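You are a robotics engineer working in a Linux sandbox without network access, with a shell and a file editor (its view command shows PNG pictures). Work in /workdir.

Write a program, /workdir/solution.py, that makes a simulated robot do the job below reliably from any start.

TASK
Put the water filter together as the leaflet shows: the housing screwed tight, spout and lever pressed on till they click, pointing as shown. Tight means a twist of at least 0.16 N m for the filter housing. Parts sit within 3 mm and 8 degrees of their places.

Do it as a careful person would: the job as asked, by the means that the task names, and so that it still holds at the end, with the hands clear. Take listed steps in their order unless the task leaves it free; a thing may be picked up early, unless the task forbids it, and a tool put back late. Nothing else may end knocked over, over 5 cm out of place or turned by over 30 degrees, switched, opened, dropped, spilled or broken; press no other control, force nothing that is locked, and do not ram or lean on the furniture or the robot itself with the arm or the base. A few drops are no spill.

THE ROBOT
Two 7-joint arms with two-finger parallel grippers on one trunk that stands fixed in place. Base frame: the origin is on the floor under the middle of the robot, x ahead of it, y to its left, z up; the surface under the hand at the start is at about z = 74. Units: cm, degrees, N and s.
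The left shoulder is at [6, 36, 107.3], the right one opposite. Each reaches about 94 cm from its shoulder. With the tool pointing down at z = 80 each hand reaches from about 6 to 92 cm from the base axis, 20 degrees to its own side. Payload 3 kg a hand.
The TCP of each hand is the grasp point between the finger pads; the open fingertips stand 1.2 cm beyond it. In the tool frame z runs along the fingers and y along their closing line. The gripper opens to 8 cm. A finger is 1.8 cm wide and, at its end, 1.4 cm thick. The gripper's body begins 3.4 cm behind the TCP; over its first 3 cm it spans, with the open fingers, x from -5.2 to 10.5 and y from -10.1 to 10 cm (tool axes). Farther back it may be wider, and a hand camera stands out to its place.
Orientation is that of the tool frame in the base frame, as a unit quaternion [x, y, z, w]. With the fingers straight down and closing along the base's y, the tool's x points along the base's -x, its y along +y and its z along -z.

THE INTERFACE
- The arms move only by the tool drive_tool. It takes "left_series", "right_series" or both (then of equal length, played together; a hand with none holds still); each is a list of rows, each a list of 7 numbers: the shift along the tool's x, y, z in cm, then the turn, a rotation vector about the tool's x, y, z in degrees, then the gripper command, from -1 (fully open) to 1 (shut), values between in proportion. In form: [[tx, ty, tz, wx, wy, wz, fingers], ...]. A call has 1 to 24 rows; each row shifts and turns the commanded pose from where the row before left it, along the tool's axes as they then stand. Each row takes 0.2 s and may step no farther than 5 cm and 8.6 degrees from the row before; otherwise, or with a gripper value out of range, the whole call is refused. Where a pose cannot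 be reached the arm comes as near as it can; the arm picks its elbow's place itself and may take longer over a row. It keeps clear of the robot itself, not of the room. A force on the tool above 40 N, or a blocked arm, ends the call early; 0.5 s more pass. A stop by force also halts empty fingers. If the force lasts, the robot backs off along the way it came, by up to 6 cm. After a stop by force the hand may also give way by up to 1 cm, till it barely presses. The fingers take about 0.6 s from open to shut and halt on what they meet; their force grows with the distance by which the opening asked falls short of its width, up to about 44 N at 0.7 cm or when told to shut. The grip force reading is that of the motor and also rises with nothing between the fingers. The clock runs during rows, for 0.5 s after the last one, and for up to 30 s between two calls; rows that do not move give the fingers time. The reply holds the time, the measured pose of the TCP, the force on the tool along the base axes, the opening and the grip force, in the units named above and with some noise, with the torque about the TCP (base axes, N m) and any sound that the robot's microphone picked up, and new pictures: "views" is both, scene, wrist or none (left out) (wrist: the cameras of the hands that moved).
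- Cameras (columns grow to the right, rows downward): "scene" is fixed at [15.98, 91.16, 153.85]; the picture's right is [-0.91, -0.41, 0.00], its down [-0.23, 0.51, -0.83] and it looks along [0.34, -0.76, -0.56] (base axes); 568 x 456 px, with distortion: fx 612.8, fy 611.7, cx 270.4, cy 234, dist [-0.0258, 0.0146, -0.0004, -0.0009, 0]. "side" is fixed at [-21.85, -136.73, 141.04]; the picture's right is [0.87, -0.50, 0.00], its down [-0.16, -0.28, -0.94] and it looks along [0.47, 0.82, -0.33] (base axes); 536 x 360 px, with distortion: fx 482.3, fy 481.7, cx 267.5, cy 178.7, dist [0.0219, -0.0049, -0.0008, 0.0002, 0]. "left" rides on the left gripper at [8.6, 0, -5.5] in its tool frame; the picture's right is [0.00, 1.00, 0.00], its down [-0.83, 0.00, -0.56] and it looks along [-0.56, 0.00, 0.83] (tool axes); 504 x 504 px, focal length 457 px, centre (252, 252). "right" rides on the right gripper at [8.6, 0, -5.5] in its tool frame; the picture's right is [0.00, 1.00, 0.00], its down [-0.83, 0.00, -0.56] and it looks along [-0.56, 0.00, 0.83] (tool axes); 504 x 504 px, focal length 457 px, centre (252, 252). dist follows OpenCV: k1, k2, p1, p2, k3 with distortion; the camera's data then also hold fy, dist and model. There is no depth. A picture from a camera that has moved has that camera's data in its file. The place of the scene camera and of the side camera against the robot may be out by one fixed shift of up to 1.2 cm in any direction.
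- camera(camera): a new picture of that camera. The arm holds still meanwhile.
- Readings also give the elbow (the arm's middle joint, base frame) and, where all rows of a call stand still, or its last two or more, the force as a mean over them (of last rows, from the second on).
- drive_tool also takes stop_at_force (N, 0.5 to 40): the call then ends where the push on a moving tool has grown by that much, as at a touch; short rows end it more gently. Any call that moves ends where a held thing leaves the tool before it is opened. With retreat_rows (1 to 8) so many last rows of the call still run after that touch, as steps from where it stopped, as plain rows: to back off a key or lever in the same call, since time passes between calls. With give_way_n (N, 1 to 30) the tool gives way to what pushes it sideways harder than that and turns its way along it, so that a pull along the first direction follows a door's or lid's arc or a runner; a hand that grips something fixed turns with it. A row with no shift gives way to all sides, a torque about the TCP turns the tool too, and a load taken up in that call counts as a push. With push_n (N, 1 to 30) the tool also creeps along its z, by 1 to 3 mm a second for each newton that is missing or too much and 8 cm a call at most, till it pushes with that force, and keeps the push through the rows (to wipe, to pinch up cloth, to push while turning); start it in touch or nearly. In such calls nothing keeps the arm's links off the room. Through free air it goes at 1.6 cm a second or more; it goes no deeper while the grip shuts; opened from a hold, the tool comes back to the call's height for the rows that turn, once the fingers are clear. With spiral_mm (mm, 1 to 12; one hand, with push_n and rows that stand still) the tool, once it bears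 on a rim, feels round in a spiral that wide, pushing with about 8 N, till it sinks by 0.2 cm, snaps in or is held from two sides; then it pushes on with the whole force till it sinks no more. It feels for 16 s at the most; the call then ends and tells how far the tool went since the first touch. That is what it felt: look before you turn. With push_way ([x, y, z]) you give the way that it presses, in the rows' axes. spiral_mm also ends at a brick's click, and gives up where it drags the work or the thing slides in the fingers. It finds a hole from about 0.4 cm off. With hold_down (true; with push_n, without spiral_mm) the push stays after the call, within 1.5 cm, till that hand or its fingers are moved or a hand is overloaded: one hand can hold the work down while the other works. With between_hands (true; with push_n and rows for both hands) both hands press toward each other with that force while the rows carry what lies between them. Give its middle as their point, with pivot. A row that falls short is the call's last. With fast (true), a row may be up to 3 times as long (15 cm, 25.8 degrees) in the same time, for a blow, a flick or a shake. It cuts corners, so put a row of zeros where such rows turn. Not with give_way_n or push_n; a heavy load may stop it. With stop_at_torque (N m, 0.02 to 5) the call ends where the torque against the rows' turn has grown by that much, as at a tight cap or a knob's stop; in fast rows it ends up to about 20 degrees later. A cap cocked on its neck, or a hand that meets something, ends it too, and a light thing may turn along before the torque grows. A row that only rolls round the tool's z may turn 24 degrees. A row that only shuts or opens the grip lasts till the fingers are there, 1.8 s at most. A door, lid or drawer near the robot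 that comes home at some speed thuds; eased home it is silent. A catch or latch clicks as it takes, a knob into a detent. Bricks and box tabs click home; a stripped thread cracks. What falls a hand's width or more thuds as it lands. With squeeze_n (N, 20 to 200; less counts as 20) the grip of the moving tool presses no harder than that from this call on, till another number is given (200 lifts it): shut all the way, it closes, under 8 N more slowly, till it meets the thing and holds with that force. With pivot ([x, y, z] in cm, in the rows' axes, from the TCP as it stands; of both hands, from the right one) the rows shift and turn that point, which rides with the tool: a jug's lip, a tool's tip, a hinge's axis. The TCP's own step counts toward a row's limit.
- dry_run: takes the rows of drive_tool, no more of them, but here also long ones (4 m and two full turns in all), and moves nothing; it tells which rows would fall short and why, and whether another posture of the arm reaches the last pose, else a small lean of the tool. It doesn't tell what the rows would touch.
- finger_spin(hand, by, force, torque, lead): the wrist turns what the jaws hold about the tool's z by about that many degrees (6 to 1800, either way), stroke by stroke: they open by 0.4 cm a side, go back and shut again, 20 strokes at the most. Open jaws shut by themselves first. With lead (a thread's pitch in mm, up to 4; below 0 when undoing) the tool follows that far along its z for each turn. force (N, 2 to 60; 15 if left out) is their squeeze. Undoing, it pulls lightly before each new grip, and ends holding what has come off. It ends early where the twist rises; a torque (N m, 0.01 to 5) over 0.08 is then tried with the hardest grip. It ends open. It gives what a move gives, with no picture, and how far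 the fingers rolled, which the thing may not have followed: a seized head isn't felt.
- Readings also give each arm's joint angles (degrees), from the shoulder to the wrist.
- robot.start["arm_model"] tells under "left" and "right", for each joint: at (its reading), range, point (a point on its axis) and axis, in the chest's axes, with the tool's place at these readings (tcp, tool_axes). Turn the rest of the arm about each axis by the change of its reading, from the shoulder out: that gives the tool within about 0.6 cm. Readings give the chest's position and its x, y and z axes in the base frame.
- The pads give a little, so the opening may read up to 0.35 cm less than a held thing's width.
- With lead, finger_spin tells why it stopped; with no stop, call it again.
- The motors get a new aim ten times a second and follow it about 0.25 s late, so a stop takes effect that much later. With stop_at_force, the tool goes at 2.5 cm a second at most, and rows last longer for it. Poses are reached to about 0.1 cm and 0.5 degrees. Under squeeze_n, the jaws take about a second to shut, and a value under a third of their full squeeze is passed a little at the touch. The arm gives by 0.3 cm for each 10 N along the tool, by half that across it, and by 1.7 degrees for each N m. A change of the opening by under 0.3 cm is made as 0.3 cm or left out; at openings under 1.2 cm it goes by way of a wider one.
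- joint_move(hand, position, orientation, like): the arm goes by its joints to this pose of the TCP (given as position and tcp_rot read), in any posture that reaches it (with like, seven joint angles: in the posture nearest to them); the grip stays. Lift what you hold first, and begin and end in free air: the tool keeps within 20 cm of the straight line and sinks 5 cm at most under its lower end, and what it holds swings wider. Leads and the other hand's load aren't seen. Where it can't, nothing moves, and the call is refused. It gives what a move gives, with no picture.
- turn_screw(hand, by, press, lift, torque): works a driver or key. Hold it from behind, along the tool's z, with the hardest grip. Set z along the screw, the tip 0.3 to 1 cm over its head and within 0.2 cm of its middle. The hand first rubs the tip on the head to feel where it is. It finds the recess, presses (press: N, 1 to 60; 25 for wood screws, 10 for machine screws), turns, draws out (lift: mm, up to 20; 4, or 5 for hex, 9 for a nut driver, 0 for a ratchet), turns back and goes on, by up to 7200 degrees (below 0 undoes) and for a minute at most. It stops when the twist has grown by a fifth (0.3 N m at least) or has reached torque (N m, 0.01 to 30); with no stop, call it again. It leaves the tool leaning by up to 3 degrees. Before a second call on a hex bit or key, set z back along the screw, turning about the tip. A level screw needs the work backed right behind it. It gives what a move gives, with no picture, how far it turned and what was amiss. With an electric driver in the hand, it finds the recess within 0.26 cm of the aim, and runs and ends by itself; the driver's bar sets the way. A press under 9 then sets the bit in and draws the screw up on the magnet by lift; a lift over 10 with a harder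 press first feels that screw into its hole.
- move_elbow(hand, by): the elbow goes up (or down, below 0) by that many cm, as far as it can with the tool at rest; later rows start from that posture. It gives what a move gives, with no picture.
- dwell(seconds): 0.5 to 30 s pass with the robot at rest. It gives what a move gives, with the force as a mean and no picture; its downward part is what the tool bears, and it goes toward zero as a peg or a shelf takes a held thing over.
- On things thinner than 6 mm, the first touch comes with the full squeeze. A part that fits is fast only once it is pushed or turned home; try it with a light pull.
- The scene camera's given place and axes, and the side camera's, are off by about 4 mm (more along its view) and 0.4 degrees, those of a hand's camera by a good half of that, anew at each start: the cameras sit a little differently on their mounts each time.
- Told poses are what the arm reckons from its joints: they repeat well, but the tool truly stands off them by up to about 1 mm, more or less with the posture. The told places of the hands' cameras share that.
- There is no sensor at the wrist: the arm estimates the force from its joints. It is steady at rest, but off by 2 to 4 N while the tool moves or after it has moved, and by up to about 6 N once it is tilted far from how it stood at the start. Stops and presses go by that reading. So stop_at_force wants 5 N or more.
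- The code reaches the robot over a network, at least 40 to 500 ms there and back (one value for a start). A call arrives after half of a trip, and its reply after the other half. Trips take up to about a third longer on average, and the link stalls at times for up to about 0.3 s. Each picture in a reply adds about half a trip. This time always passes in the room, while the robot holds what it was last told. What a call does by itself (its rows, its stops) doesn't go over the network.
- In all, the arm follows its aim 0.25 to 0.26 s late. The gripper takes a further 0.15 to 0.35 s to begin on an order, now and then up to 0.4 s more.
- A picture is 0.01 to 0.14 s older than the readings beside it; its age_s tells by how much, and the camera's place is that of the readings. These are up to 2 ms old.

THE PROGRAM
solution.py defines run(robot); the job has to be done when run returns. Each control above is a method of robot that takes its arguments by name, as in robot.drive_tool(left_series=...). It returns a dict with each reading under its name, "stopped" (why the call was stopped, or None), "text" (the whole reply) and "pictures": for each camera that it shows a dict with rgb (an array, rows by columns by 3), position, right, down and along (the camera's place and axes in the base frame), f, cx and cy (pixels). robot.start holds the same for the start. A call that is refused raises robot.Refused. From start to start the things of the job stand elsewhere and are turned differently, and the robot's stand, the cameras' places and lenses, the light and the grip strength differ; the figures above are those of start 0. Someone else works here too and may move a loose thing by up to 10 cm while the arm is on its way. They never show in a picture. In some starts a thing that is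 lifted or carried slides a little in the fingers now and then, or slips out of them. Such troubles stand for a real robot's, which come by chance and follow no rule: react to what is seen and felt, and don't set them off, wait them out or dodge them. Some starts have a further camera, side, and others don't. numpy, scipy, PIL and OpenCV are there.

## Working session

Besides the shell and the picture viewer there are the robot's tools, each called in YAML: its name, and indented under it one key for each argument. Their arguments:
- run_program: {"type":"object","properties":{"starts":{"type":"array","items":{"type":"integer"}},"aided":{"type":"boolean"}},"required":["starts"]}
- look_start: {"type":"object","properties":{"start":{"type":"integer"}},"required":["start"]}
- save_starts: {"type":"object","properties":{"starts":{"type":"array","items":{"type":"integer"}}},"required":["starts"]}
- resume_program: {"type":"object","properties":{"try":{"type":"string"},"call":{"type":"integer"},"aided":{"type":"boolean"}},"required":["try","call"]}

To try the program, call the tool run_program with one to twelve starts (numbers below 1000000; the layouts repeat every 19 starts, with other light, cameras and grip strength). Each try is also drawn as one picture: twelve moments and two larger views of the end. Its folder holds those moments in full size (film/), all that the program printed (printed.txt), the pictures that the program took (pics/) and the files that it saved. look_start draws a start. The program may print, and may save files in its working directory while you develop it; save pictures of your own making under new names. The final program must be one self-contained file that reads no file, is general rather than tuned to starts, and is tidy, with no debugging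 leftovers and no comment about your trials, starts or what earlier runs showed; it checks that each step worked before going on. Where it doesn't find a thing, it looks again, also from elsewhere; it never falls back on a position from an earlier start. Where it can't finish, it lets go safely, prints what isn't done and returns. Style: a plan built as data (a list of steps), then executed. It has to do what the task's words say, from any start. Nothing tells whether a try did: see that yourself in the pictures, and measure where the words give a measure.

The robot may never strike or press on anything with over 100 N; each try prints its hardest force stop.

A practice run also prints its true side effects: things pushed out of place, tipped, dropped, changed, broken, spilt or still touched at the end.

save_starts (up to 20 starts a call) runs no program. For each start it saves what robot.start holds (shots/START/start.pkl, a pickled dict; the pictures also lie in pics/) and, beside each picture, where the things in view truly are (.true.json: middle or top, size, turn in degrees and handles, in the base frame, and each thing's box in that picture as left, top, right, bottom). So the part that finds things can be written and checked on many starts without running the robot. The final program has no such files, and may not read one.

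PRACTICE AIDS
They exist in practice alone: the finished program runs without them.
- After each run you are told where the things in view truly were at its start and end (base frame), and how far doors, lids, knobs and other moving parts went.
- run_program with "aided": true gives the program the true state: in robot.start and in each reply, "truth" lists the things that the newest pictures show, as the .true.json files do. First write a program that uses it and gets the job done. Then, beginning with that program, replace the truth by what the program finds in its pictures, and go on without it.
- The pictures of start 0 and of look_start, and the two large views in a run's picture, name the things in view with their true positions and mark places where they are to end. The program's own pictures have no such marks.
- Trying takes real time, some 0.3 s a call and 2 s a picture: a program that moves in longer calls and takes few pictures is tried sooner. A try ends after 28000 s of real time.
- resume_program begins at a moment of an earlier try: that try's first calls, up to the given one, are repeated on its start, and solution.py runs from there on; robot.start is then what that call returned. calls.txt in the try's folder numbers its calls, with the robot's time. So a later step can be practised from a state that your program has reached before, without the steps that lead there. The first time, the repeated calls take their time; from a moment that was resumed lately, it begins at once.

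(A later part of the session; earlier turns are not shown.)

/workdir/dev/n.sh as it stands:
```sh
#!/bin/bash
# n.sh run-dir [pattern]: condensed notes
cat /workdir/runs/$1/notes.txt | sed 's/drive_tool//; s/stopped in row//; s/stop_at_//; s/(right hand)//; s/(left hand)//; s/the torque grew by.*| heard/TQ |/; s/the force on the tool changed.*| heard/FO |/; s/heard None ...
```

run_program:
  starts: [143,145,146,147,148,149,150,151,152,153]
  aided: true

```text
start 143: the program ran to its end; ended at 440 s after 250 calls; force stops 0; side effects: none; picture: runs/052_start143/film.png
truly, at the start (base frame, cm): water filter base middle [60.8, 3.9, 76.9], turned 140.0 degrees; rubber seal middle [58.6, 20.8, 74.6], turned 152.0 degrees; carbon cartridge middle [69.8, 27.0, 77.6], turned 47.0 degrees; pleated sleeve middle [45.0, 11.8, 78.2], turned 9.0 degrees; cartridge stopper middle [68.9, -16.7, 75.3], turned -48.0 degrees; filter housing middle [59.7, -25.9, 77.6], turned -1.0 degrees; filter spout middle [38.6, -13.1, 81.1], turned -88.0 degrees; filter lever middle [44.6, 4.5, 74.9], turned 120.0 degrees; upper tier middle [62.5, -40.0, 75.6], turned -180.0 degrees; divider middle [46.5, -42.9, 77.0], turned -180.0 degrees; divider middle [46.5, -47.1, 77.0], turned -180.0 degrees; divider rack middle [46.5, -45.0, 75.1], turned -90.0 degrees; spout stand middle [38.4, -8.4, 75.3], turned -88.0 degrees; inner lid middle [62.5, -49.5, 74.9], turned -180.0 degrees; leaflet middle [84.8, -5.7, 87.3], turned -93.0 degrees; sesame brittle packet middle [53.5, 41.8, 75.3], turned -2.0 degrees
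truly, at the end (base frame, cm): water filter base middle [60.7, 4.1, 76.9], turned 138.0 degrees; rubber seal middle [63.8, 2.5, 77.2], turned 155.0 degrees; carbon cartridge middle [63.8, 2.6, 81.4], turned 52.0 degrees; pleated sleeve middle [63.8, 2.6, 80.8], turned 12.0 degrees; cartridge stopper middle [63.8, 2.6, 85.5], turned -45.0 degrees; filter housing middle [63.8, 2.5, 83.1], turned -43.0 degrees; filter spout middle [54.4, 8.5, 83.0], turned 139.0 degrees; filter lever middle [60.4, 10.5, 78.0], turned 139.0 degrees; divider middle [46.5, -47.1, 77.0], turned -180.0 degrees; divider middle [46.5, -42.9, 77.0], turned -180.0 degrees; teal mailer right front ear middle [40.6, 58.4, 74.1], turned to -0.0 degrees (shut 90.0, open 0.0); divider rack middle [46.5, -45.0, 75.1], turned -90.0 degrees; teal mailer right inner wall middle [48.5, 51.9, 74.1], turned to 0.0 degrees (shut 90.0, open 0.0); teal mailer right wall top middle [48.5, 54.8, 74.1], turned to 0.0 degrees (shut 90.0, open 0.0); teal mailer right outer wall middle [48.5, 57.8, 74.1], turned to -0.0 degrees (shut 90.0, open 0.0); sesame brittle packet middle [53.5, 41.8, 75.3], turned -2.0 degrees
truly, parts that move: teal mailer right front ear turns from 90 (shut) to 0 (open) degrees: -0 at the start, -0 to -0 on the way, -0 at the end; teal mailer right inner wall turns from 90 (shut) to 0 (open) degrees: 0 at the start, 0 to 0 on the way, 0 at the end; teal mailer right wall top turns from 90 (shut) to 0 (open) degrees: 0 at the start, 0 to 0 on the way, 0 at the end; teal mailer right outer wall turns from 90 (shut) to 0 (open) degrees: -0 at the start, -0 to -0 on the way, -0 at the end; teal mailer front wall turns from 90 (shut) to 0 (open) degrees: 0 at the start, 0 to 0 on the way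, 0 at the end; teal mailer right back ear turns from 90 (shut) to 0 (open) degrees: 0 at the start, 0 to 0 on the way, 0 at the end; teal mailer right lid wing turns from 90 (shut) to 0 (open) degrees: 0 at the start, 0 to 0 on the way, 0 at the end
Setback while trying to put the housing on: the housing is not where it was

start 145: the program ran to its end; ended at 437 s after 235 calls; force stops 0; side effects: none; picture: runs/052_start145/film.png
truly, at the start (base frame, cm): water filter base middle [57.4, 2.3, 76.9], turned 2.0 degrees; rubber seal middle [46.8, 13.1, 74.6], turned 84.0 degrees; carbon cartridge middle [43.6, -3.3, 77.6], turned -126.0 degrees; pleated sleeve middle [53.7, 25.6, 78.2], turned -68.0 degrees; cartridge stopper middle [39.5, 3.9, 75.4], turned 90.0 degrees; filter housing middle [61.4, -16.0, 77.6], turned -112.0 degrees; filter spout middle [39.0, -26.4, 81.1], turned -121.0 degrees; filter lever middle [42.1, 6.0, 74.9], turned -125.0 degrees; upper tier middle [57.5, -40.0, 75.6], turned -180.0 degrees; spout stand middle [41.4, -22.4, 75.3], turned -121.0 degrees; divider middle [41.5, -42.9, 77.0], turned -180.0 degrees; leaflet middle [82.0, -6.8, 87.3], turned -84.0 degrees; inner lid middle [57.5, -49.5, 74.9], turned -180.0 degrees; divider middle [41.5, -47.1, 77.0], turned -180.0 degrees; sesame brittle packet middle [48.5, 41.8, 75.3], turned -2.0 degrees; divider rack middle [41.5, -45.0, 75.1], turned -90.0 degrees
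truly, at the end (base frame, cm): water filter base middle [57.2, 2.3, 76.9], turned 3.0 degrees; rubber seal middle [54.0, 1.3, 77.2], turned 79.0 degrees; carbon cartridge middle [54.0, 1.3, 81.4], turned -123.0 degrees; pleated sleeve middle [54.0, 1.3, 80.8], turned -67.0 degrees; cartridge stopper middle [54.0, 1.2, 85.5], turned 95.0 degrees; filter housing middle [54.0, 1.3, 83.1], turned -161.0 degrees; filter spout middle [64.8, 3.3, 83.0], turned -4.0 degrees; filter lever middle [61.9, -2.0, 78.0], turned 3.0 degrees; divider middle [41.5, -47.1, 77.0], turned -180.0 degrees; divider middle [41.5, -42.9, 77.0], turned -180.0 degrees; divider rack middle [41.5, -45.0, 75.1], turned -90.0 degrees; teal mailer right inner wall middle [43.5, 51.8, 74.1], turned to 0.0 degrees (shut 90.0, open 0.0); teal mailer right wall top middle [43.5, 54.8, 74.1], turned to 0.0 degrees (shut 90.0, open 0.0); teal mailer right front ear middle [35.6, 58.4, 74.1], turned to -0.0 degrees (shut 90.0, open 0.0); teal mailer right outer wall middle [43.5, 57.7, 74.1], turned to -0.0 degrees (shut 90.0, open 0.0); sesame brittle packet middle [48.5, 41.8, 75.3], turned -2.0 degrees
truly, parts that move: teal mailer right inner wall turns from 90 (shut) to 0 (open) degrees: 0 at the start, 0 to 0 on the way, 0 at the end; teal mailer right wall top turns from 90 (shut) to 0 (open) degrees: 0 at the start, 0 to 0 on the way, 0 at the end; teal mailer right front ear turns from 90 (shut) to 0 (open) degrees: -0 at the start, -0 to -0 on the way, -0 at the end; teal mailer right outer wall turns from 90 (shut) to 0 (open) degrees: -0 at the start, -0 to -0 on the way, -0 at the end; teal mailer right back ear turns from 90 (shut) to 0 (open) degrees: 0 at the start, 0 to 0 on the way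, 0 at the end; teal mailer front wall turns from 90 (shut) to 0 (open) degrees: 0 at the start, 0 to 0 on the way, 0 at the end

start 146: the program ran to its end; ended at 467 s after 249 calls; force stops 0; side effects: none; picture: runs/052_start146/film.png
truly, at the start (base frame, cm): water filter base middle [55.9, 1.2, 76.9], turned 85.0 degrees; rubber seal middle [38.4, 20.8, 74.6], turned 89.0 degrees; carbon cartridge middle [47.4, 28.8, 77.6], turned -58.0 degrees; pleated sleeve middle [61.3, 22.0, 78.2], turned -64.0 degrees; cartridge stopper middle [50.1, 14.8, 75.3], turned -65.0 degrees; filter housing middle [64.1, -19.8, 77.6], turned -93.0 degrees; filter spout middle [35.2, -9.2, 81.1], turned -112.0 degrees; filter lever middle [45.3, 14.9, 74.9], turned 43.0 degrees; upper tier middle [57.5, -35.0, 75.6], turned -180.0 degrees; sesame brittle packet middle [48.5, 46.8, 75.3], turned -2.0 degrees; spout stand middle [36.9, -4.8, 75.3], turned -112.0 degrees; divider middle [41.5, -37.9, 77.0], turned -180.0 degrees; leaflet middle [82.4, 2.7, 87.3], turned -91.0 degrees; divider middle [41.5, -42.1, 77.0], turned -180.0 degrees; divider rack middle [41.5, -40.0, 75.1], turned -90.0 degrees; inner lid middle [57.5, -44.5, 74.9], turned -180.0 degrees
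truly, at the end (base frame, cm): water filter base middle [55.9, 1.1, 76.9], turned 85.0 degrees; rubber seal middle [56.5, -2.2, 77.2], turned 86.0 degrees; carbon cartridge middle [56.5, -2.2, 81.4], turned -64.0 degrees; pleated sleeve middle [56.4, -2.2, 80.8], turned -68.0 degrees; cartridge stopper middle [56.4, -2.2, 85.5], turned -71.0 degrees; filter housing middle [56.5, -2.2, 83.1], turned -165.0 degrees; filter spout middle [55.7, 8.8, 83.0], turned 84.0 degrees; filter lever middle [60.8, 5.2, 78.0], turned 85.0 degrees; divider middle [41.5, -42.1, 77.0], turned -180.0 degrees; divider middle [41.5, -37.9, 77.0], turned -180.0 degrees; omelette cup middle [42.5, -64.5, 76.1], turned -99.0 degrees; teal mailer right inner wall middle [43.5, 56.8, 74.1], turned to 0.0 degrees (shut 90.0, open 0.0); divider rack middle [41.5, -40.0, 75.1], turned -90.0 degrees; teal mailer right front ear middle [35.6, 63.4, 74.1], turned to -0.0 degrees (shut 90.0, open 0.0); teal mailer right outer wall middle [43.5, 62.7, 74.1], turned to -0.0 degrees (shut 90.0, open 0.0); rice tier middle [54.5, -60.0, 76.1], turned -90.0 degrees
truly, parts that move: teal mailer right inner wall turns from 90 (shut) to 0 (open) degrees: 0 at the start, 0 to 0 on the way, 0 at the end; teal mailer right wall top turns from 90 (shut) to 0 (open) degrees: 0 at the start, 0 to 0 on the way, 0 at the end; teal mailer right front ear turns from 90 (shut) to 0 (open) degrees: -0 at the start, -0 to -0 on the way, -0 at the end; teal mailer right outer wall turns from 90 (shut) to 0 (open) degrees: -0 at the start, -0 to -0 on the way, -0 at the end; teal mailer right back ear turns from 90 (shut) to 0 (open) degrees: 0 at the start, 0 to 0 on the way, 0 at the end; teal mailer front wall turns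 from 90 (shut) to 0 (open) degrees: 0 at the start, 0 to 0 on the way, 0 at the end
Setback while trying to put the housing on: the housing is not where it was

start 147: the program ran to its end; ended at 546 s after 274 calls; force stops 2, the hardest at 46 N; side effects: none; picture: runs/052_start147/film.png
truly, at the start (base frame, cm): water filter base middle [52.4, -8.3, 76.9], turned -97.0 degrees; rubber seal middle [36.7, -4.8, 74.6], turned -56.0 degrees; carbon cartridge middle [28.9, 13.9, 77.6], turned 35.0 degrees; pleated sleeve middle [41.7, 6.9, 78.2], turned -107.0 degrees; cartridge stopper middle [33.6, 3.6, 75.3], turned -24.0 degrees; filter housing middle [48.0, -30.0, 77.6], turned -88.0 degrees; filter spout middle [32.3, -32.6, 81.1], turned -105.0 degrees; filter lever middle [59.3, 4.9, 74.9], turned -46.0 degrees; spout stand middle [33.5, -28.1, 75.3], turned -105.0 degrees; leaflet middle [75.5, -5.3, 87.3], turned -83.0 degrees; divider middle [36.5, -52.9, 77.0], turned -180.0 degrees; upper tier middle [52.5, -50.0, 75.6], turned -180.0 degrees; divider middle [36.5, -57.1, 77.0], turned -180.0 degrees; divider rack middle [36.5, -55.0, 75.1], turned -90.0 degrees; inner lid middle [52.5, -59.5, 74.9], turned -180.0 degrees; sesame brittle packet middle [43.5, 31.8, 75.3], turned -2.0 degrees
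truly, at the end (base frame, cm): water filter base middle [52.6, -8.2, 76.9], turned -98.0 degrees; rubber seal middle [52.2, -4.8, 77.2], turned -68.0 degrees; carbon cartridge middle [52.2, -4.8, 81.4], turned 22.0 degrees; pleated sleeve middle [52.2, -4.8, 80.8], turned -116.0 degrees; cartridge stopper middle [52.2, -4.8, 85.5], turned -32.0 degrees; filter housing middle [52.2, -4.8, 83.1], turned -156.0 degrees; filter spout middle [52.4, -15.9, 83.0], turned -98.0 degrees; filter lever middle [47.4, -12.0, 78.0], turned -98.0 degrees; divider middle [36.5, -52.9, 77.0], turned -180.0 degrees; divider middle [36.5, -57.1, 77.0], turned -180.0 degrees; divider rack middle [36.5, -55.0, 75.1], turned -90.0 degrees; teal mailer right outer wall middle [38.5, 47.8, 74.1], turned to -0.0 degrees (shut 90.0, open 0.0); teal mailer middle [38.5, 59.0, 74.1], turned -90.0 degrees; teal mailer right wall top middle [38.5, 44.8, 74.1], turned to 0.0 degrees (shut 90.0, open 0.0); teal mailer right front ear middle [30.6, 48.4, 74.1], turned to -0.0 degrees (shut 90.0, open 0.0); teal mailer right back ear middle [46.4, 48.4, 74.1], turned to 0.0 degrees (shut 90.0, open 0.0)
truly, parts that move: teal mailer right outer wall turns from 90 (shut) to 0 (open) degrees: -0 at the start, -0 to -0 on the way, -0 at the end; teal mailer right wall top turns from 90 (shut) to 0 (open) degrees: 0 at the start, 0 to 0 on the way, 0 at the end; teal mailer right front ear turns from 90 (shut) to 0 (open) degrees: -0 at the start, -0 to -0 on the way, -0 at the end; teal mailer right back ear turns from 90 (shut) to 0 (open) degrees: 0 at the start, 0 to 0 on the way, 0 at the end; teal mailer right inner wall turns from 90 (shut) to 0 (open) degrees: 0 at the start, 0 to 0 on the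 way, 0 at the end; teal mailer front wall turns from 90 (shut) to 0 (open) degrees: 0 at the start, 0 to 0 on the way, 0 at the end; teal mailer back wall turns from 90 (shut) to 0 (open) degrees: -0 at the start, -0 to -0 on the way, -0 at the end
Setback while trying to put the sleeve on: the right arm fell short: stopped in row 3 (right hand): the force on the tool passed its limit at 40 N (the readings are from after the stop); the commanded pose is now the measured one
Setback while trying to put the sleeve on: the right arm fell short: stopped in row 3 (right hand): the force on the tool passed its limit at 46 N (the readings are from after the stop); the commanded pose is now the measured one
Setback while trying to put the sleeve on: no hand can bring the sleeve to its seat

start 148: the program ran to its end; ended at 450 s after 231 calls; force stops 0; side effects: none; picture: runs/052_start148/film.png
truly, at the start (base frame, cm): water filter base middle [63.6, -2.1, 76.9], turned 180.0 degrees; rubber seal middle [37.5, -8.7, 74.6], turned -179.0 degrees; carbon cartridge middle [55.1, 15.2, 77.6], turned -57.0 degrees; pleated sleeve middle [70.4, 21.3, 78.2], turned 84.0 degrees; cartridge stopper middle [48.3, -25.4, 75.3], turned 36.0 degrees; filter housing middle [41.2, 8.8, 77.6], turned 135.0 degrees; filter spout middle [48.9, -12.0, 81.1], turned -98.0 degrees; filter lever middle [56.5, 27.9, 74.9], turned 101.0 degrees; divider middle [46.5, -37.9, 77.0], turned -180.0 degrees; divider middle [46.5, -42.1, 77.0], turned -180.0 degrees; divider rack middle [46.5, -40.0, 75.1], turned -90.0 degrees; upper tier middle [62.5, -35.0, 75.6], turned -180.0 degrees; spout stand middle [49.6, -7.4, 75.3], turned -98.0 degrees; leaflet middle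 [89.0, 5.4, 87.3], turned -98.0 degrees; inner lid middle [62.5, -44.5, 74.9], turned -180.0 degrees; sesame brittle packet middle [53.5, 46.8, 75.3], turned -2.0 degrees
truly, at the end (base frame, cm): water filter base middle [63.7, -1.8, 76.9], turned 178.0 degrees; rubber seal middle [67.0, -1.0, 77.2], turned 179.0 degrees; carbon cartridge middle [67.0, -1.0, 81.4], turned -63.0 degrees; pleated sleeve middle [66.9, -1.0, 80.8], turned 82.0 degrees; cartridge stopper middle [67.0, -1.1, 85.5], turned 33.0 degrees; filter housing middle [67.0, -1.0, 83.1], turned 179.0 degrees; filter spout middle [56.0, -2.5, 83.0], turned 179.0 degrees; filter lever middle [59.4, 2.9, 78.0], turned 177.0 degrees; divider middle [46.5, -42.1, 77.0], turned -180.0 degrees; divider middle [46.5, -37.9, 77.0], turned -180.0 degrees; omelette cup middle [47.5, -64.5, 76.1], turned -99.0 degrees; teal mailer right inner wall middle [48.5, 56.9, 74.1], turned to 0.0 degrees (shut 90.0, open 0.0); teal mailer right front ear middle [40.6, 63.4, 74.1], turned to -0.0 degrees (shut 90.0, open 0.0); teal mailer right wall top middle [48.5, 59.8, 74.1], turned to 0.0 degrees (shut 90.0, open 0.0); divider rack middle [46.5, -40.0, 75.1], turned -90.0 degrees; sesame brittle packet middle [53.5, 46.8, 75.3], turned -2.0 degrees
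truly, parts that move: teal mailer right inner wall turns from 90 (shut) to 0 (open) degrees: 0 at the start, 0 to 0 on the way, 0 at the end; teal mailer right front ear turns from 90 (shut) to 0 (open) degrees: -0 at the start, -0 to -0 on the way, -0 at the end; teal mailer right wall top turns from 90 (shut) to 0 (open) degrees: 0 at the start, 0 to 0 on the way, 0 at the end; teal mailer right outer wall turns from 90 (shut) to 0 (open) degrees: -0 at the start, -0 to -0 on the way, -0 at the end; teal mailer right back ear turns from 90 (shut) to 0 (open) degrees: 0 at the start, 0 to 0 on the way, 0 at the end; teal mailer front wall turns from 90 (shut) to 0 (open) degrees: 0 at the start, 0 to 0 on the way, 0 at the end

start 149: the program ran to its end; ended at 451 s after 260 calls; force stops 0; side effects: none; picture: runs/052_start149/film.png
truly, at the start (base frame, cm): water filter base middle [58.6, 7.8, 76.9], turned 99.0 degrees; rubber seal middle [39.3, 17.1, 74.6], turned 63.0 degrees; carbon cartridge middle [71.6, 21.0, 77.6], turned 105.0 degrees; pleated sleeve middle [60.0, 30.4, 78.2], turned 120.0 degrees; cartridge stopper middle [39.8, -5.8, 75.3], turned -121.0 degrees; filter housing middle [67.8, -10.6, 77.6], turned 168.0 degrees; filter spout middle [54.3, -17.6, 81.1], turned -82.0 degrees; filter lever middle [45.8, 18.4, 74.9], turned 94.0 degrees; upper tier middle [62.5, -35.0, 75.6], turned -180.0 degrees; divider middle [46.5, -37.9, 77.0], turned -180.0 degrees; inner lid middle [62.5, -44.5, 74.9], turned -180.0 degrees; divider middle [46.5, -42.1, 77.0], turned -180.0 degrees; spout stand middle [53.6, -13.0, 75.3], turned -82.0 degrees; divider rack middle [46.5, -40.0, 75.1], turned -90.0 degrees; sesame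 brittle packet middle [53.5, 46.8, 75.3], turned -2.0 degrees; rice tier middle [59.5, -60.0, 76.1], turned -90.0 degrees
truly, at the end (base frame, cm): water filter base middle [58.7, 7.5, 76.9], turned 98.0 degrees; rubber seal middle [60.0, 4.4, 77.2], turned 53.0 degrees; carbon cartridge middle [60.0, 4.4, 81.4], turned 100.0 degrees; pleated sleeve middle [60.1, 4.4, 80.8], turned 112.0 degrees; cartridge stopper middle [60.0, 4.4, 85.5], turned -112.0 degrees; filter housing middle [60.0, 4.4, 83.1], turned -72.0 degrees; filter spout middle [56.7, 15.0, 83.0], turned 98.0 degrees; filter lever middle [62.6, 12.7, 78.0], turned 99.0 degrees; divider middle [46.5, -42.1, 77.0], turned -180.0 degrees; divider middle [46.5, -37.9, 77.0], turned -180.0 degrees; omelette cup middle [47.5, -64.5, 76.1], turned -99.0 degrees; teal mailer right inner wall middle [48.5, 56.9, 74.1], turned to 0.0 degrees (shut 90.0, open 0.0); teal mailer right front ear middle [40.6, 63.4, 74.1], turned to -0.0 degrees (shut 90.0, open 0.0); divider rack middle [46.5, -40.0, 75.1], turned -90.0 degrees; sesame brittle packet middle [53.5, 46.8, 75.3], turned -2.0 degrees; teal mailer right outer wall middle [48.5, 62.8, 74.1], turned to -0.0 degrees (shut 90.0, open 0.0)
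truly, parts that move: teal mailer right inner wall turns from 90 (shut) to 0 (open) degrees: 0 at the start, 0 to 0 on the way, 0 at the end; teal mailer right front ear turns from 90 (shut) to 0 (open) degrees: -0 at the start, -0 to -0 on the way, -0 at the end; teal mailer right outer wall turns from 90 (shut) to 0 (open) degrees: -0 at the start, -0 to -0 on the way, -0 at the end; teal mailer right back ear turns from 90 (shut) to 0 (open) degrees: 0 at the start, 0 to 0 on the way, 0 at the end; teal mailer front wall turns from 90 (shut) to 0 (open) degrees: 0 at the start, 0 to 0 on the way, 0 at the end; teal mailer right lid wing turns from 90 (shut) to 0 (open) degrees: 0 at the start, 0 to 0 on the way, 0 at the end
Setback while trying to put the housing on: a part slipped out of the right hand

start 150: the program ran to its end; ended at 421 s after 235 calls; force stops 0; side effects: none; picture: runs/052_start150/film.png
truly, at the start (base frame, cm): water filter base middle [58.7, -12.6, 76.9], turned -63.0 degrees; rubber seal middle [46.6, 11.1, 74.6], turned -167.0 degrees; carbon cartridge middle [41.6, -13.0, 77.6], turned 52.0 degrees; pleated sleeve middle [51.8, 4.4, 78.2], turned -52.0 degrees; cartridge stopper middle [42.4, -0.6, 75.3], turned 53.0 degrees; filter housing middle [54.8, -37.7, 77.6], turned -17.0 degrees; filter spout middle [40.8, -29.2, 81.1], turned -81.0 degrees; filter lever middle [40.4, 11.2, 74.9], turned 164.0 degrees; spout stand middle [40.1, -24.6, 75.3], turned -81.0 degrees; divider middle [41.5, -52.9, 77.0], turned -180.0 degrees; upper tier middle [57.5, -50.0, 75.6], turned -180.0 degrees; divider middle [41.5, -57.1, 77.0], turned -180.0 degrees; divider rack middle [41.5, -55.0, 75.1], turned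 -90.0 degrees; inner lid middle [57.5, -59.5, 74.9], turned -180.0 degrees; sesame brittle packet middle [48.5, 31.8, 75.3], turned -2.0 degrees
truly, at the end (base frame, cm): water filter base middle [58.6, -12.6, 76.9], turned -63.0 degrees; rubber seal middle [56.3, -10.1, 77.2], turned -173.0 degrees; carbon cartridge middle [56.2, -10.1, 81.4], turned 47.0 degrees; pleated sleeve middle [56.2, -10.1, 80.8], turned -55.0 degrees; cartridge stopper middle [56.3, -10.1, 85.5], turned 51.0 degrees; filter housing middle [56.3, -10.1, 83.1], turned -168.0 degrees; filter spout middle [62.9, -19.0, 83.0], turned -63.0 degrees; filter lever middle [56.6, -18.7, 78.0], turned -62.0 degrees; divider middle [41.5, -52.9, 77.0], turned -180.0 degrees; divider middle [41.5, -57.1, 77.0], turned -180.0 degrees; divider rack middle [41.5, -55.0, 75.1], turned -90.0 degrees; teal mailer right front ear middle [35.6, 48.4, 74.1], turned to -0.0 degrees (shut 90.0, open 0.0); teal mailer right outer wall middle [43.5, 47.8, 74.1], turned to -0.0 degrees (shut 90.0, open 0.0); teal mailer front wall middle [35.5, 59.0, 74.1], turned to 0.0 degrees (shut 90.0, open 0.0); teal mailer middle [43.5, 59.0, 74.1], turned -90.0 degrees; teal mailer right wall top middle [43.5, 44.8, 74.1], turned to 0.0 degrees (shut 90.0, open 0.0)
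truly, parts that move: teal mailer right front ear turns from 90 (shut) to 0 (open) degrees: -0 at the start, -0 to -0 on the way, -0 at the end; teal mailer right outer wall turns from 90 (shut) to 0 (open) degrees: -0 at the start, -0 to -0 on the way, -0 at the end; teal mailer front wall turns from 90 (shut) to 0 (open) degrees: 0 at the start, 0 to 0 on the way, 0 at the end; teal mailer right wall top turns from 90 (shut) to 0 (open) degrees: 0 at the start, 0 to 0 on the way, 0 at the end; teal mailer right inner wall turns from 90 (shut) to 0 (open) degrees: 0 at the start, 0 to 0 on the way, 0 at the end; teal mailer right back ear turns from 90 (shut) to 0 (open) degrees: 0 at the start, 0 to 0 on the way, 0 at the end; teal mailer back wall turns from 90 (shut) to 0 (open) degrees: -0 at the start, -0 to -0 on the way, -0 at the end

start 151: the program ran to its end; ended at 468 s after 251 calls; force stops 0; side effects: none; picture: runs/052_start151/film.png
truly, at the start (base frame, cm): water filter base middle [59.2, -7.8, 76.9], turned 12.0 degrees; rubber seal middle [55.5, 26.1, 74.6], turned -92.0 degrees; carbon cartridge middle [61.4, 18.1, 77.6], turned -106.0 degrees; pleated sleeve middle [49.9, 17.6, 78.2], turned 5.0 degrees; cartridge stopper middle [42.3, 18.0, 75.3], turned 87.0 degrees; filter housing middle [40.3, 8.6, 77.6], turned -7.0 degrees; filter spout middle [41.1, -25.5, 81.1], turned -73.0 degrees; filter lever middle [57.0, 6.6, 74.9], turned 175.0 degrees; spout stand middle [39.8, -21.1, 75.3], turned -73.0 degrees; upper tier middle [57.5, -40.0, 75.6], turned -180.0 degrees; sesame brittle packet middle [48.5, 41.8, 75.3], turned -2.0 degrees; divider middle [41.5, -42.9, 77.0], turned -180.0 degrees; leaflet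 middle [84.1, 7.7, 87.3], turned -92.0 degrees; divider middle [41.5, -47.1, 77.0], turned -180.0 degrees; divider rack middle [41.5, -45.0, 75.1], turned -90.0 degrees; inner lid middle [57.5, -49.5, 74.9], turned -180.0 degrees
truly, at the end (base frame, cm): water filter base middle [59.1, -8.0, 76.9], turned 11.0 degrees; rubber seal middle [56.0, -9.5, 77.2], turned -108.0 degrees; carbon cartridge middle [56.0, -9.5, 81.4], turned -108.0 degrees; pleated sleeve middle [56.0, -9.4, 80.8], turned 0.0 degrees; cartridge stopper middle [56.0, -9.5, 85.5], turned 84.0 degrees; filter housing middle [56.1, -9.5, 83.1], turned 154.0 degrees; filter spout middle [66.5, -5.6, 83.0], turned 12.0 degrees; filter lever middle [64.4, -11.6, 78.0], turned 10.0 degrees; divider middle [41.5, -47.1, 77.0], turned -180.0 degrees; divider middle [41.5, -42.9, 77.0], turned -180.0 degrees; divider rack middle [41.5, -45.0, 75.1], turned -90.0 degrees; teal mailer right inner wall middle [43.5, 51.9, 74.1], turned to 0.0 degrees (shut 90.0, open 0.0); teal mailer right wall top middle [43.5, 54.8, 74.1], turned to 0.0 degrees (shut 90.0, open 0.0); teal mailer right front ear middle [35.6, 58.4, 74.1], turned to -0.0 degrees (shut 90.0, open 0.0); teal mailer right outer wall middle [43.5, 57.8, 74.1], turned to -0.0 degrees (shut 90.0, open 0.0); sesame brittle packet middle [48.5, 41.8, 75.3], turned -2.0 degrees
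truly, parts that move: teal mailer right inner wall turns from 90 (shut) to 0 (open) degrees: 0 at the start, 0 to 0 on the way, 0 at the end; teal mailer right wall top turns from 90 (shut) to 0 (open) degrees: 0 at the start, 0 to 0 on the way, 0 at the end; teal mailer right front ear turns from 90 (shut) to 0 (open) degrees: -0 at the start, -0 to -0 on the way, -0 at the end; teal mailer right outer wall turns from 90 (shut) to 0 (open) degrees: -0 at the start, -0 to -0 on the way, -0 at the end; teal mailer right back ear turns from 90 (shut) to 0 (open) degrees: 0 at the start, 0 to 0 on the way, 0 at the end; teal mailer back wall turns from 90 (shut) to 0 (open) degrees: -0 at the start, -0 to -0 on the way, -0 at the end; teal mailer right lid wing turns from 90 (shut) to 0 (open) degrees: 0 at the start, 0 to 0 on the way, 0 at the end
Setback while trying to put the sleeve on: the sleeve is not where it was

start 152: the program ran to its end; ended at 478 s after 257 calls; force stops 0; side effects: none; picture: runs/052_start152/film.png
truly, at the start (base frame, cm): water filter base middle [65.0, -3.1, 76.9], turned -177.0 degrees; rubber seal middle [57.9, -19.3, 74.6], turned 9.0 degrees; carbon cartridge middle [52.9, 12.5, 77.6], turned 59.0 degrees; pleated sleeve middle [53.6, 21.9, 78.2], turned 71.0 degrees; cartridge stopper middle [40.0, -17.3, 75.3], turned -10.0 degrees; filter housing middle [69.0, -21.6, 77.6], turned 28.0 degrees; filter spout middle [50.9, -25.1, 81.1], turned -60.0 degrees; filter lever middle [48.4, -2.5, 74.9], turned -171.0 degrees; upper tier middle [62.5, -45.0, 75.6], turned -180.0 degrees; spout stand middle [48.6, -21.0, 75.3], turned -60.0 degrees; divider middle [46.5, -47.9, 77.0], turned -180.0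 degrees; sesame brittle packet middle [53.5, 36.8, 75.3], turned -2.0 degrees; divider middle [46.5, -52.1, 77.0], turned -180.0 degrees; divider rack middle [46.5, -50.0, 75.1], turned -90.0 degrees; inner lid middle [62.5, -54.5, 74.9], turned -180.0 degrees; teal mailer right inner wall middle [48.5, 46.9, 74.1], turned to 0.0 degrees (shut 90.0, open 0.0)
truly, at the end (base frame, cm): water filter base middle [65.0, -2.7, 76.9], turned -179.0 degrees; rubber seal middle [68.3, -1.7, 77.2], turned -28.0 degrees; carbon cartridge middle [68.3, -1.8, 81.4], turned 56.0 degrees; pleated sleeve middle [68.3, -1.8, 80.8], turned 72.0 degrees; cartridge stopper middle [68.3, -1.7, 85.5], turned -10.0 degrees; filter housing middle [68.3, -1.8, 83.1], turned 135.0 degrees; filter spout middle [57.3, -3.7, 83.0], turned -180.0 degrees; filter lever middle [60.4, 1.8, 78.0], turned -180.0 degrees; divider middle [46.5, -52.1, 77.0], turned -180.0 degrees; divider middle [46.5, -47.9, 77.0], turned -180.0 degrees; teal mailer right front ear middle [40.6, 53.4, 74.1], turned to -0.0 degrees (shut 90.0, open 0.0); divider rack middle [46.5, -50.0, 75.1], turned -90.0 degrees; teal mailer right outer wall middle [48.5, 52.8, 74.1], turned to -0.0 degrees (shut 90.0, open 0.0); teal mailer right wall top middle [48.5, 49.8, 74.1], turned to 0.0 degrees (shut 90.0, open 0.0); teal mailer right inner wall middle [48.5, 46.9, 74.1], turned to 0.0 degrees (shut 90.0, open 0.0); teal mailer front wall middle [40.5, 64.0, 74.1], turned to 0.0 degrees (shut 90.0, open 0.0)
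truly, parts that move: teal mailer right inner wall turns from 90 (shut) to 0 (open) degrees: 0 at the start, 0 to 0 on the way, 0 at the end; teal mailer right front ear turns from 90 (shut) to 0 (open) degrees: -0 at the start, -0 to -0 on the way, -0 at the end; teal mailer right outer wall turns from 90 (shut) to 0 (open) degrees: -0 at the start, -0 to -0 on the way, -0 at the end; teal mailer right wall top turns from 90 (shut) to 0 (open) degrees: 0 at the start, 0 to 0 on the way, 0 at the end; teal mailer front wall turns from 90 (shut) to 0 (open) degrees: 0 at the start, 0 to 0 on the way, 0 at the end; teal mailer right back ear turns from 90 (shut) to 0 (open) degrees: 0 at the start, 0 to 0 on the way, 0 at the end; teal mailer right lid wing turns from 90 (shut) to 0 (open) degrees: 0 at the start, 0 to 0 on the way, 0 at the end

start 153: the program ran to its end; ended at 495 s after 285 calls; force stops 0; side effects: none; picture: runs/052_start153/film.png
truly, at the start (base frame, cm): water filter base middle [53.6, 5.1, 76.9], turned -115.0 degrees; rubber seal middle [37.3, 25.8, 74.6], turned -2.0 degrees; carbon cartridge middle [28.8, 12.6, 77.6], turned 120.0 degrees; pleated sleeve middle [55.8, 27.7, 78.2], turned -58.0 degrees; cartridge stopper middle [51.5, -22.8, 75.3], turned 180.0 degrees; filter housing middle [32.8, 0.0, 77.6], turned 42.0 degrees; filter spout middle [37.2, -26.1, 81.1], turned -89.0 degrees; filter lever middle [38.1, 19.1, 74.9], turned 124.0 degrees; upper tier middle [52.5, -40.0, 75.6], turned -180.0 degrees; divider middle [36.5, -42.9, 77.0], turned -180.0 degrees; spout stand middle [37.1, -21.4, 75.3], turned -89.0 degrees; inner lid middle [52.5, -49.5, 74.9], turned -180.0 degrees; divider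 middle [36.5, -47.1, 77.0], turned -180.0 degrees; divider rack middle [36.5, -45.0, 75.1], turned -90.0 degrees; leaflet middle [76.7, -8.2, 87.3], turned -88.0 degrees; rice tier middle [49.5, -65.0, 76.1], turned -90.0 degrees
truly, at the end (base frame, cm): water filter base middle [53.6, 5.1, 76.9], turned -116.0 degrees; rubber seal middle [54.2, 8.5, 77.2], turned -12.0 degrees; carbon cartridge middle [54.2, 8.5, 81.4], turned 124.0 degrees; pleated sleeve middle [54.3, 8.5, 80.8], turned -54.0 degrees; cartridge stopper middle [54.3, 8.5, 85.5], turned -176.0 degrees; filter housing middle [54.2, 8.5, 83.1], turned -179.0 degrees; filter spout middle [51.1, -2.2, 83.0], turned -116.0 degrees; filter lever middle [47.5, 3.1, 78.0], turned -115.0 degrees; divider middle [36.5, -47.1, 77.0], turned -180.0 degrees; divider middle [36.5, -42.9, 77.0], turned -180.0 degrees; teal mailer right inner wall middle [38.5, 51.8, 74.1], turned to 0.0 degrees (shut 90.0, open 0.0); divider rack middle [36.5, -45.0, 75.1], turned -90.0 degrees; teal mailer right outer wall middle [38.5, 57.8, 74.1], turned to -0.0 degrees (shut 90.0, open 0.0); sesame brittle packet middle [43.5, 41.8, 75.3], turned -2.0 degrees; teal mailer right front ear middle [30.6, 58.4, 74.1], turned to -0.0 degrees (shut 90.0, open 0.0); teal mailer right back ear middle [46.4, 58.4, 74.1], turned to 0.0 degrees (shut 90.0, open 0.0)
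truly, parts that move: teal mailer right inner wall turns from 90 (shut) to 0 (open) degrees: 0 at the start, 0 to 0 on the way, 0 at the end; teal mailer right outer wall turns from 90 (shut) to 0 (open) degrees: -0 at the start, -0 to -0 on the way, -0 at the end; teal mailer right front ear turns from 90 (shut) to 0 (open) degrees: -0 at the start, -0 to -0 on the way, -0 at the end; teal mailer right back ear turns from 90 (shut) to 0 (open) degrees: 0 at the start, 0 to 0 on the way, 0 at the end; teal mailer right lid wing turns from 90 (shut) to 0 (open) degrees: 0 at the start, 0 to 0 on the way, 0 at the end; teal mailer front wall turns from 90 (shut) to 0 (open) degrees: 0 at the start, 0 to 0 on the way, 0 at the end
Setback while trying to press the spout on till it clicks: the spout does not stand on its seat
```

```bash
cd /workdir/dev; ./n.sh 052_start145 . 200 | awk '/TAKE spout/{f=1} /TAKE lever/{f=0} f' | head -40; echo; ./n.sh 052_start147 . 220 | awk '/TAKE sleeve/{f=1} /TAKE stopper/{f=0} f' | head -70
```

```text
170  317.3 TAKE spout left tilt 0 worth 4.7
176  328.3   note spout [ 39.11 -26.54  81.11] h-118.8 l3.0 ERR [ 0.11 -0.14  0.01] Y -121.0 tilt 3 sup 0.42 score 0.88
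181  336.7   load spout [ 39.29 -26.31  83.42] h-118.8 l0.4 ERR [ 0.09 -0.11  0.02] Y -121.0 tilt 1 sup 1.02 w 0.88 inhand [ 0.   -0.02  8.7 ]
181  336.7 SEAT
183  343.1   load spout [64.78  3.51 89.55] h2.5 l0.3 ERR [-0.02  0.01  0.05] Y 1.0 tilt 1 sup 0.81 w 0.88 inhand [ 0.01 -0.03  8.7 ]
183  343.1   note base [57.25  2.27 76.9 ] h3.1 l0.0 ERR [ 0.05 -0.13 -0.  ] Y 3.0 tilt 0 sup 0.58 score 0.48
186  347.5   load spout [64.81  3.58 85.05] h3.4 l0.5 ERR [ 0.01 -0.02  0.05] Y 1.0 tilt 0 sup 0.89 w 0.88 inhand [ 0.   -0.03  8.7 ]
186  347.5   note base [57.26  2.29 76.9 ] h3.1 l0.0 ERR [ 0.06 -0.11 -0.  ] Y 3.0 tilt 0 sup 0.47 score 0.71
188  351.9 POINT_RIGHT
188  351.9   note spout [64.85  3.6  83.22] h3.1 l0.0 ERR [ 0.05 -0.   -1.78] Y 1.0 tilt 0 sup 0.47 score 0.71
191  355.0 SEE_ON_BASE
191  355.0   note base [57.25  2.31 76.9 ] h3.0 l0.0 ERR [ 0.05 -0.09 -0.  ] Y 3.0 tilt 0 sup 0.60 score 0.71
191  355.0   note spout [64.8   3.78 83.16] h7.3 l0.2 ERR [ 0.    0.18 -0.04] Y 1.0 tilt 0 sup 0.58 score 0.88
191  355.0   seen True
195  361.5 CLICK
196  365.7    *  {'force': 26} |  17 : FO | snap z 85.86 F [0.0, -1.7, 2.2] T [0.31, 0.15, 0.04] w 0.88 j7 25.6 base [57.2, 2.4] 3.0 spout [7.6 1.5 9. ] y-7 t0
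197  366.6   note spout [64.85  3.6  82.97] h3.0 l0.0 ERR [ 0.05  0.   -0.23] Y 1.0 tilt 0 sup 0.58 score 0.88
200  369.7 SEE_ON_BASE
200  369.7   note base [57.26  2.31 76.9 ] h2.9 l0.0 ERR [ 0.06 -0.09 -0.  ] Y 3.0 tilt 0 sup 0.59 score 0.88
200  369.7   note spout [64.85  3.59 82.98] h2.8 l0.4 ERR [ 0.05  0.19 -0.02] Y -4.0 tilt 0 sup 0.54 score 0.86
200  369.7   seen True

 55  103.0 TAKE sleeve right tilt 55 worth 2.7
 58  115.0    *  {} |  3 : the force on the tool passed its limit  |  z 98.71 F [-2.2, 0.8, 2.5] T [-0.1, -0.08, -0.05] w 5.24 j7 -183.8 base [52.4, -8.3] -97.0 sleeve [-13.8 -11.6   4.2] y-10 t0
 58  115.0 TROUBLE in take the right arm fell short:  3 : the force on the tool passed its limit at 40 N (the readings are from after the stop); the commanded pose is now the measured one
 58  115.0 TAKE sleeve right tilt 55 worth 1.7
 60  120.6    *  {} |  3 : the force on the tool passed its limit  |  z 98.64 F [-4.3, -1.2, 4.6] T [0.0, -0.04, 0.2] w 5.24 j7 -182.5 base [52.4, -8.3] -97.0 sleeve [-13.8 -11.6   4.2] y-10 t0
 60  120.6 TROUBLE in take the right arm fell short:  3 : the force on the tool passed its limit at 46 N (the readings are from after the stop); the commanded pose is now the measured one
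 60  120.6 SURVEY
 74  144.3   note base [52.63 -8.3  76.9 ] h-97.1 l0.0 ERR [ 0.23 -0.    0.  ] Y -97.0 tilt 0 sup 0.67 score 1.61
 74  144.3   note housing [ 48.27 -30.08  77.59] h-89.9 l90.0 ERR [ 0.27 -0.08 -0.01] Y -88.0 tilt 90 sup 0.62 score 1.41
 74  144.3   note stand [ 33.68 -28.33  75.35] h-105.1 l0.0 sup 0.66 score 1.59
 74  144.3   note stopper [33.77  3.53 75.3 ] h-0.2 l0.0 ERR [ 0.17 -0.07 -0.  ] Y -24.0 tilt 0 sup 0.76 score 1.67
 74  144.3   note lever [59.43  4.9  74.9 ] h-45.2 l0.0 ERR [ 0.13 -0.    0.  ] Y -46.0 tilt 0 sup 0.78 score 1.52
 74  144.3   note sleeve [41.87  6.88 78.2 ] h0.1 l0.0 ERR [ 0.17 -0.02  0.  ] Y -107.0 tilt 0 sup 0.71 score 1.22
 74  144.3   note spout [ 32.48 -32.59  81.1 ] h-105.5 l3.0 ERR [ 0.18  0.01 -0.  ] Y -105.0 tilt 3 sup 0.74 score 1.02
 74  144.3 TROUBLE in put no hand can bring the sleeve to its seat
 74  144.3 TAKE sleeve right tilt 0 worth 5.2
 78  153.6   note sleeve [41.83  7.02 78.21] h15.1 l0.1 ERR [0.13 0.12 0.01] Y -107.0 tilt 0 sup 0.60 score 1.51
 83  161.6   load sleeve [41.81  7.01 80.39] h15.4 l0.5 ERR [ 0.11  0.11 -0.01] Y -107.0 tilt 0 sup 1.60 w 4.91 inhand [0.12 0.02 5.7 ]
 83  161.6 SEAT
 85  165.7   load sleeve [52.06 -4.93 94.16] h7.6 l0.4 ERR [ 0.06  0.07 -0.04] Y -115.0 tilt 0 sup 1.37 w 4.91 inhand [0.13 0.02 5.7 ]
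 85  165.7   note base [52.61 -8.23 76.9 ] h-97.2 l0.0 ERR [0.21 0.07 0.  ] Y -97.0 tilt 0 sup 0.58 score 0.75
 88  170.4   load sleeve [52.2  -4.78 89.79] h7.6 l0.2 ERR [ 0.1   0.02 -0.01] Y -115.0 tilt 1 sup 1.03 w 4.91 inhand [0.13 0.01 5.7 ]
 88  170.4   note base [52.59 -8.22 76.9 ] h-97.1 l0.0 ERR [0.19 0.08 0.  ] Y -97.0 tilt 0 sup 0.59 score 0.48
 90  172.3   load sleeve [52.04 -4.82 89.79] h7.4 l0.3 ERR [ 0.04  0.08 -0.01] Y -115.0 tilt 1 sup 1.21 w 4.91 inhand [0.14 0.01 5.71]
 90  172.3   note base [52.56 -8.22 76.9 ] h-97.1 l0.0 ERR [0.16 0.08 0.  ] Y -97.0 tilt 0 sup 0.59 score 0.68
 93  183.0    *  {'force': 6} |  10 : FO  z 82.35 F [-1.0, -2.1, 0.3] T [0.24, -0.01, 0.02] w 4.91 j7 28.2 base [52.4, -8.3] -97.0 sleeve [-3.3  0.2  6.8] y-18 t0
 93  183.0   note sleeve [52.07 -4.8  80.8 ] h-97.1 l0.0 ERR [ 0.07  0.1  -9.  ] Y -115.0 tilt 1 sup 0.59 score 0.68
 96  186.2 SEE_ON_BASE
 96  186.2   note base [52.57 -8.2  76.9 ] h-97.2 l0.0 ERR [0.17 0.1  0.  ] Y -97.0 tilt 0 sup 0.59 score 0.68
 96  186.2   note sleeve [52.16 -4.81 80.87] h-97.7 l0.3 ERR [0.06 0.09 0.07] Y -115.0 tilt 0 sup 0.63 score 1.09
 96  186.2   seen True
```

```bash
cd /workdir/dev; ./n.sh 052_start153 . 200 | awk '/TAKE spout/{f=1} /TAKE lever/{f=0} f' | head -70
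```

```text
171  304.1 TAKE spout left tilt 0 worth 5.2
176  311.6   note spout [ 37.2  -26.83  81.1 ] h-88.7 l3.0 ERR [-0.   -0.73  0.  ] Y -89.0 tilt 3 sup 0.41 score 0.92
180  319.8   SLID spout [ 0.75 -0.02  0.1 ] tilt 1 z 83.4 w 0.88
181  319.8   load spout [ 37.13 -26.56  82.19] h-88.7 l0.6 ERR [ 0.03 -0.66 -1.21] Y -89.0 tilt 1 sup 0.99 w 0.88 inhand [ 0.1  -0.01  9.96]
181  319.8 SEAT
183  324.6   load spout [51.08 -2.05 88.73] h-115.5 l0.2 ERR [-0.32 -0.65 -1.17] Y -115.0 tilt 1 sup 1.18 w 0.88 inhand [ 0.09 -0.    9.96]
183  324.6   note base [53.63  5.17 76.9 ] h-115.6 l0.0 ERR [ 0.03  0.07 -0.  ] Y -116.0 tilt 0 sup 0.61 score 0.81
186  328.6   load spout [51.16 -2.11 85.05] h-116.1 l0.4 ERR [-0.34 -0.61 -1.15] Y -116.0 tilt 1 sup 1.15 w 0.88 inhand [0.08 0.   9.95]
186  328.6   note base [53.6   5.16 76.9 ] h-115.7 l0.0 ERR [ 0.    0.06 -0.  ] Y -116.0 tilt 0 sup 0.55 score 0.94
188  330.1   load spout [51.07 -2.08 85.02] h-115.5 l0.4 ERR [-0.33 -0.58 -1.18] Y -115.0 tilt 1 sup 1.15 w 0.88 inhand [ 0.08 -0.    9.95]
188  330.1   note base [53.6   5.18 76.9 ] h-115.7 l0.0 ERR [-0.    0.08 -0.  ] Y -116.0 tilt 0 sup 0.56 score 0.94
190  334.4 POINT_RIGHT
190  334.4   note spout [51.1  -2.1  83.21] h-115.7 l0.0 ERR [-0.3  -0.6  -2.99] Y -115.0 tilt 1 sup 0.56 score 0.94
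191  335.6   MOVED filter spout [-13.    3.9  -7.6] to [38.4, 2.3, 76.9] tilt 97 dyaw -41.0 hand 17
191  335.6    *  {}  | heard thud z 87.28 F [0.7, 0.8, 0.6] T [-0.18, 0.09, 0.09] w 2.68 j7 -74.4 base [53.6, 5.1] -116.0 spout [  9.2 -11.5   2.9] y-40 t97
192  337.3   MOVED filter spout [-3.8  1.1 -2.1] to [34.6, 3.4, 74.8] tilt 93 dyaw -27.0 hand 27
193  337.3 SEE_ON_BASE
193  337.3   note base [53.62  5.19 76.9 ] h-115.6 l0.0 ERR [ 0.02  0.09 -0.  ] Y -116.0 tilt 0 sup 0.57 score 0.94
193  337.3   seen False
193  337.3 TROUBLE in point_right the spout does not stand on its seat
195  339.9 LOOK_FOR
195  339.9 LOOK_NEAR
200  347.5   note base [53.61  5.1  76.89] h-115.8 l0.0 ERR [ 0.01  0.   -0.01] Y -116.0 tilt 0 sup 0.66 score 1.59
200  347.5   note stand [ 37.13 -21.39  75.34] h-89.4 l0.0 sup 0.62 score 1.55
200  347.5   note lever [38.09 19.04 74.89] h124.4 l0.0 ERR [-0.01 -0.06 -0.01] Y 124.0 tilt 0 sup 0.77 score 1.53
200  347.5   note spout [34.67  3.64 74.78] h176.8 l93.4 ERR [ 0.07  0.24 -0.02] Y 177.0 tilt 93 sup 0.62 score 1.25
200  347.5 TAKE spout right tilt 78 worth 1.8
204  357.6   note spout [34.75  3.37 74.78] h178.4 l93.4 ERR [ 0.15 -0.03 -0.02] Y 177.0 tilt 93 sup 0.47 score 1.11
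209  365.3   load spout [34.79  3.63 76.8 ] h177.6 l91.8 ERR [ 0.09  0.23 -0.2 ] Y 179.0 tilt 94 sup 1.16 w 0.82 inhand [-6.96 -0.12  2.67]
209  365.3 SET_DOWN
212  374.4   load spout [51.83 -2.44 87.08] h-95.9 l0.2 ERR [ 0.13  0.06 -0.22] Y -96.0 tilt 2 sup 0.72 w 0.82 inhand [-6.97 -0.06  2.66]
212  374.4   note base [53.63  5.2  76.89] h-115.8 l0.0 ERR [ 0.03  0.1  -0.01] Y -116.0 tilt 0 sup 0.46 score 0.65
215  377.9   load spout [51.98 -2.36 85.04] h-95.9 l0.2 ERR [ 0.18  0.04 -0.26] Y -96.0 tilt 2 sup 0.60 w 0.82 inhand [-6.96 -0.07  2.65]
215  377.9   note base [53.64  5.2  76.89] h-115.6 l0.0 ERR [ 0.04  0.1  -0.01] Y -116.0 tilt 0 sup 0.43 score 0.64
217  381.3    *  {'force': 6} |  6 : FO  z 85.74 F [-0.6, 1.1, 0.2] T [-0.21, -0.18, -0.21] w 0.82 j7 -17.4 base [53.6, 5.1] -116.0 spout [ 7.5  2.6 10.5] y20 t3
218  383.0    *  {'force': 12} |  5 : FO  z 85.72 F [-0.6, 1.5, 0.4] T [-0.14, -0.09, -0.24] w 0.82 j7 -16.9 base [53.6, 5.1] -116.0 spout [ 7.5  2.6 10.4] y20 t3
219  393.1   SLID spout [ 0.13 -0.01  0.45] tilt 2 z 83.3 w 0.81
219  393.1    *  {'push_n': 8, 'spiral_mm': 3} |  3 : it sank and bears again, or is held fro |  z 84.54 F [-1.9, 1.4, 3.1] T [-0.15, -0.36, -0.27] w 0.81 j7 -14.9 base [53.6, 5.1] -116.0 spout [7.2 3
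219  393.1   note spout [51.91 -2.41 82.96] h-95.8 l0.0 ERR [ 0.11 -0.01 -2.34] Y -96.0 tilt 2 sup 0.43 score 0.64
222  397.3   SET at lean 0 base [53.6, 5.1] -116.0 spout [7.3 3.1 9.2] y33 t0
222  397.3 TAKE spout right tilt 0 worth 3.4
227  404.2   note spout [52.41 -2.3  82.97] h-84.2 l0.1 ERR [ 0.01  0.1  -0.23] Y -83.0 tilt 0 sup 0.25 score 0.46
232  413.4   load spout [52.44 -2.34 85.16] h-84.5 l1.4 ERR [ 0.04  0.06 -0.24] Y -83.0 tilt 1 sup 1.25 w 0.9 inhand [-0.07 -0.16  8.7 ]
232  413.4 SEAT
234  416.5   load spout [51.25 -2.05 89.46] h-114.3 l0.6 ERR [ 0.15  0.15 -0.24] Y -114.0 tilt 1 sup 0.97 w 0.9 inhand [-0.1  -0.17  8.7 ]
234  416.5   note base [53.67  5.16 76.89] h-116.0 l0.0 ERR [ 0.07  0.06 -0.01] Y -116.0 tilt 0 sup 0.58 score 0.16
237  420.8   load spout [51.04 -2.1  85.11] h-116.9 l0.2 ERR [ 0.04  0.1  -0.19] Y -116.0 tilt 1 sup 1.07 w 0.9 inhand [-0.08 -0.16  8.7 ]
237  420.8   note base [53.65  5.17 76.89] h-115.9 l0.0 ERR [ 0.05  0.07 -0.01] Y -116.0 tilt 0 sup 0.55 score 0.29
239  425.1 POINT_RIGHT
239  425.1   note spout [51.11 -2.1  83.21] h-115.9 l0.0 ERR [ 0.11  0.1  -2.09] Y -116.0 tilt 1 sup 0.55 score 0.29
242  428.1 SEE_ON_BASE
242  428.1   note base [53.66  5.19 76.89] h-115.9 l0.0 ERR [ 0.06  0.09 -0.01] Y -116.0 tilt 0 sup 0.57 score 0.29
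242  428.1   note spout [51.1  -2.08 83.1 ] h-115.6 l0.1 ERR [ 0.    0.12 -0.1 ] Y -115.0 tilt 0 sup 0.53 score 0.75
242  428.1   seen True
245  433.0 CLICK
246  436.7    *  {'force': 26} |  15 : FO | snap z 85.97 F [0.3, -0.6, -0.1] T [0.17, 0.16, 0.09] w 0.9 j7 -9.4 base [53.6, 5.1] -116.0 spout [7.7 1.9 9. ] y0 t0
247  437.5   note spout [51.13 -2.08 82.96] h-115.9 l0.0 ERR [ 0.03  0.12 -0.24] Y -115.0 tilt 0 sup 0.53 score 0.75
250  440.4 SEE_ON_BASE
250  440.4   note base [53.66  5.16 76.89] h-115.7 l0.0 ERR [ 0.06  0.06 -0.01] Y -116.0 tilt 0 sup 0.57 score 0.75
250  440.4   note spout [51.12 -2.06 82.93] h-116.1 l0.1 ERR [ 0.02  0.14 -0.07] Y -116.0 tilt 0 sup 0.53 score 0.74
250  440.4   seen True
```

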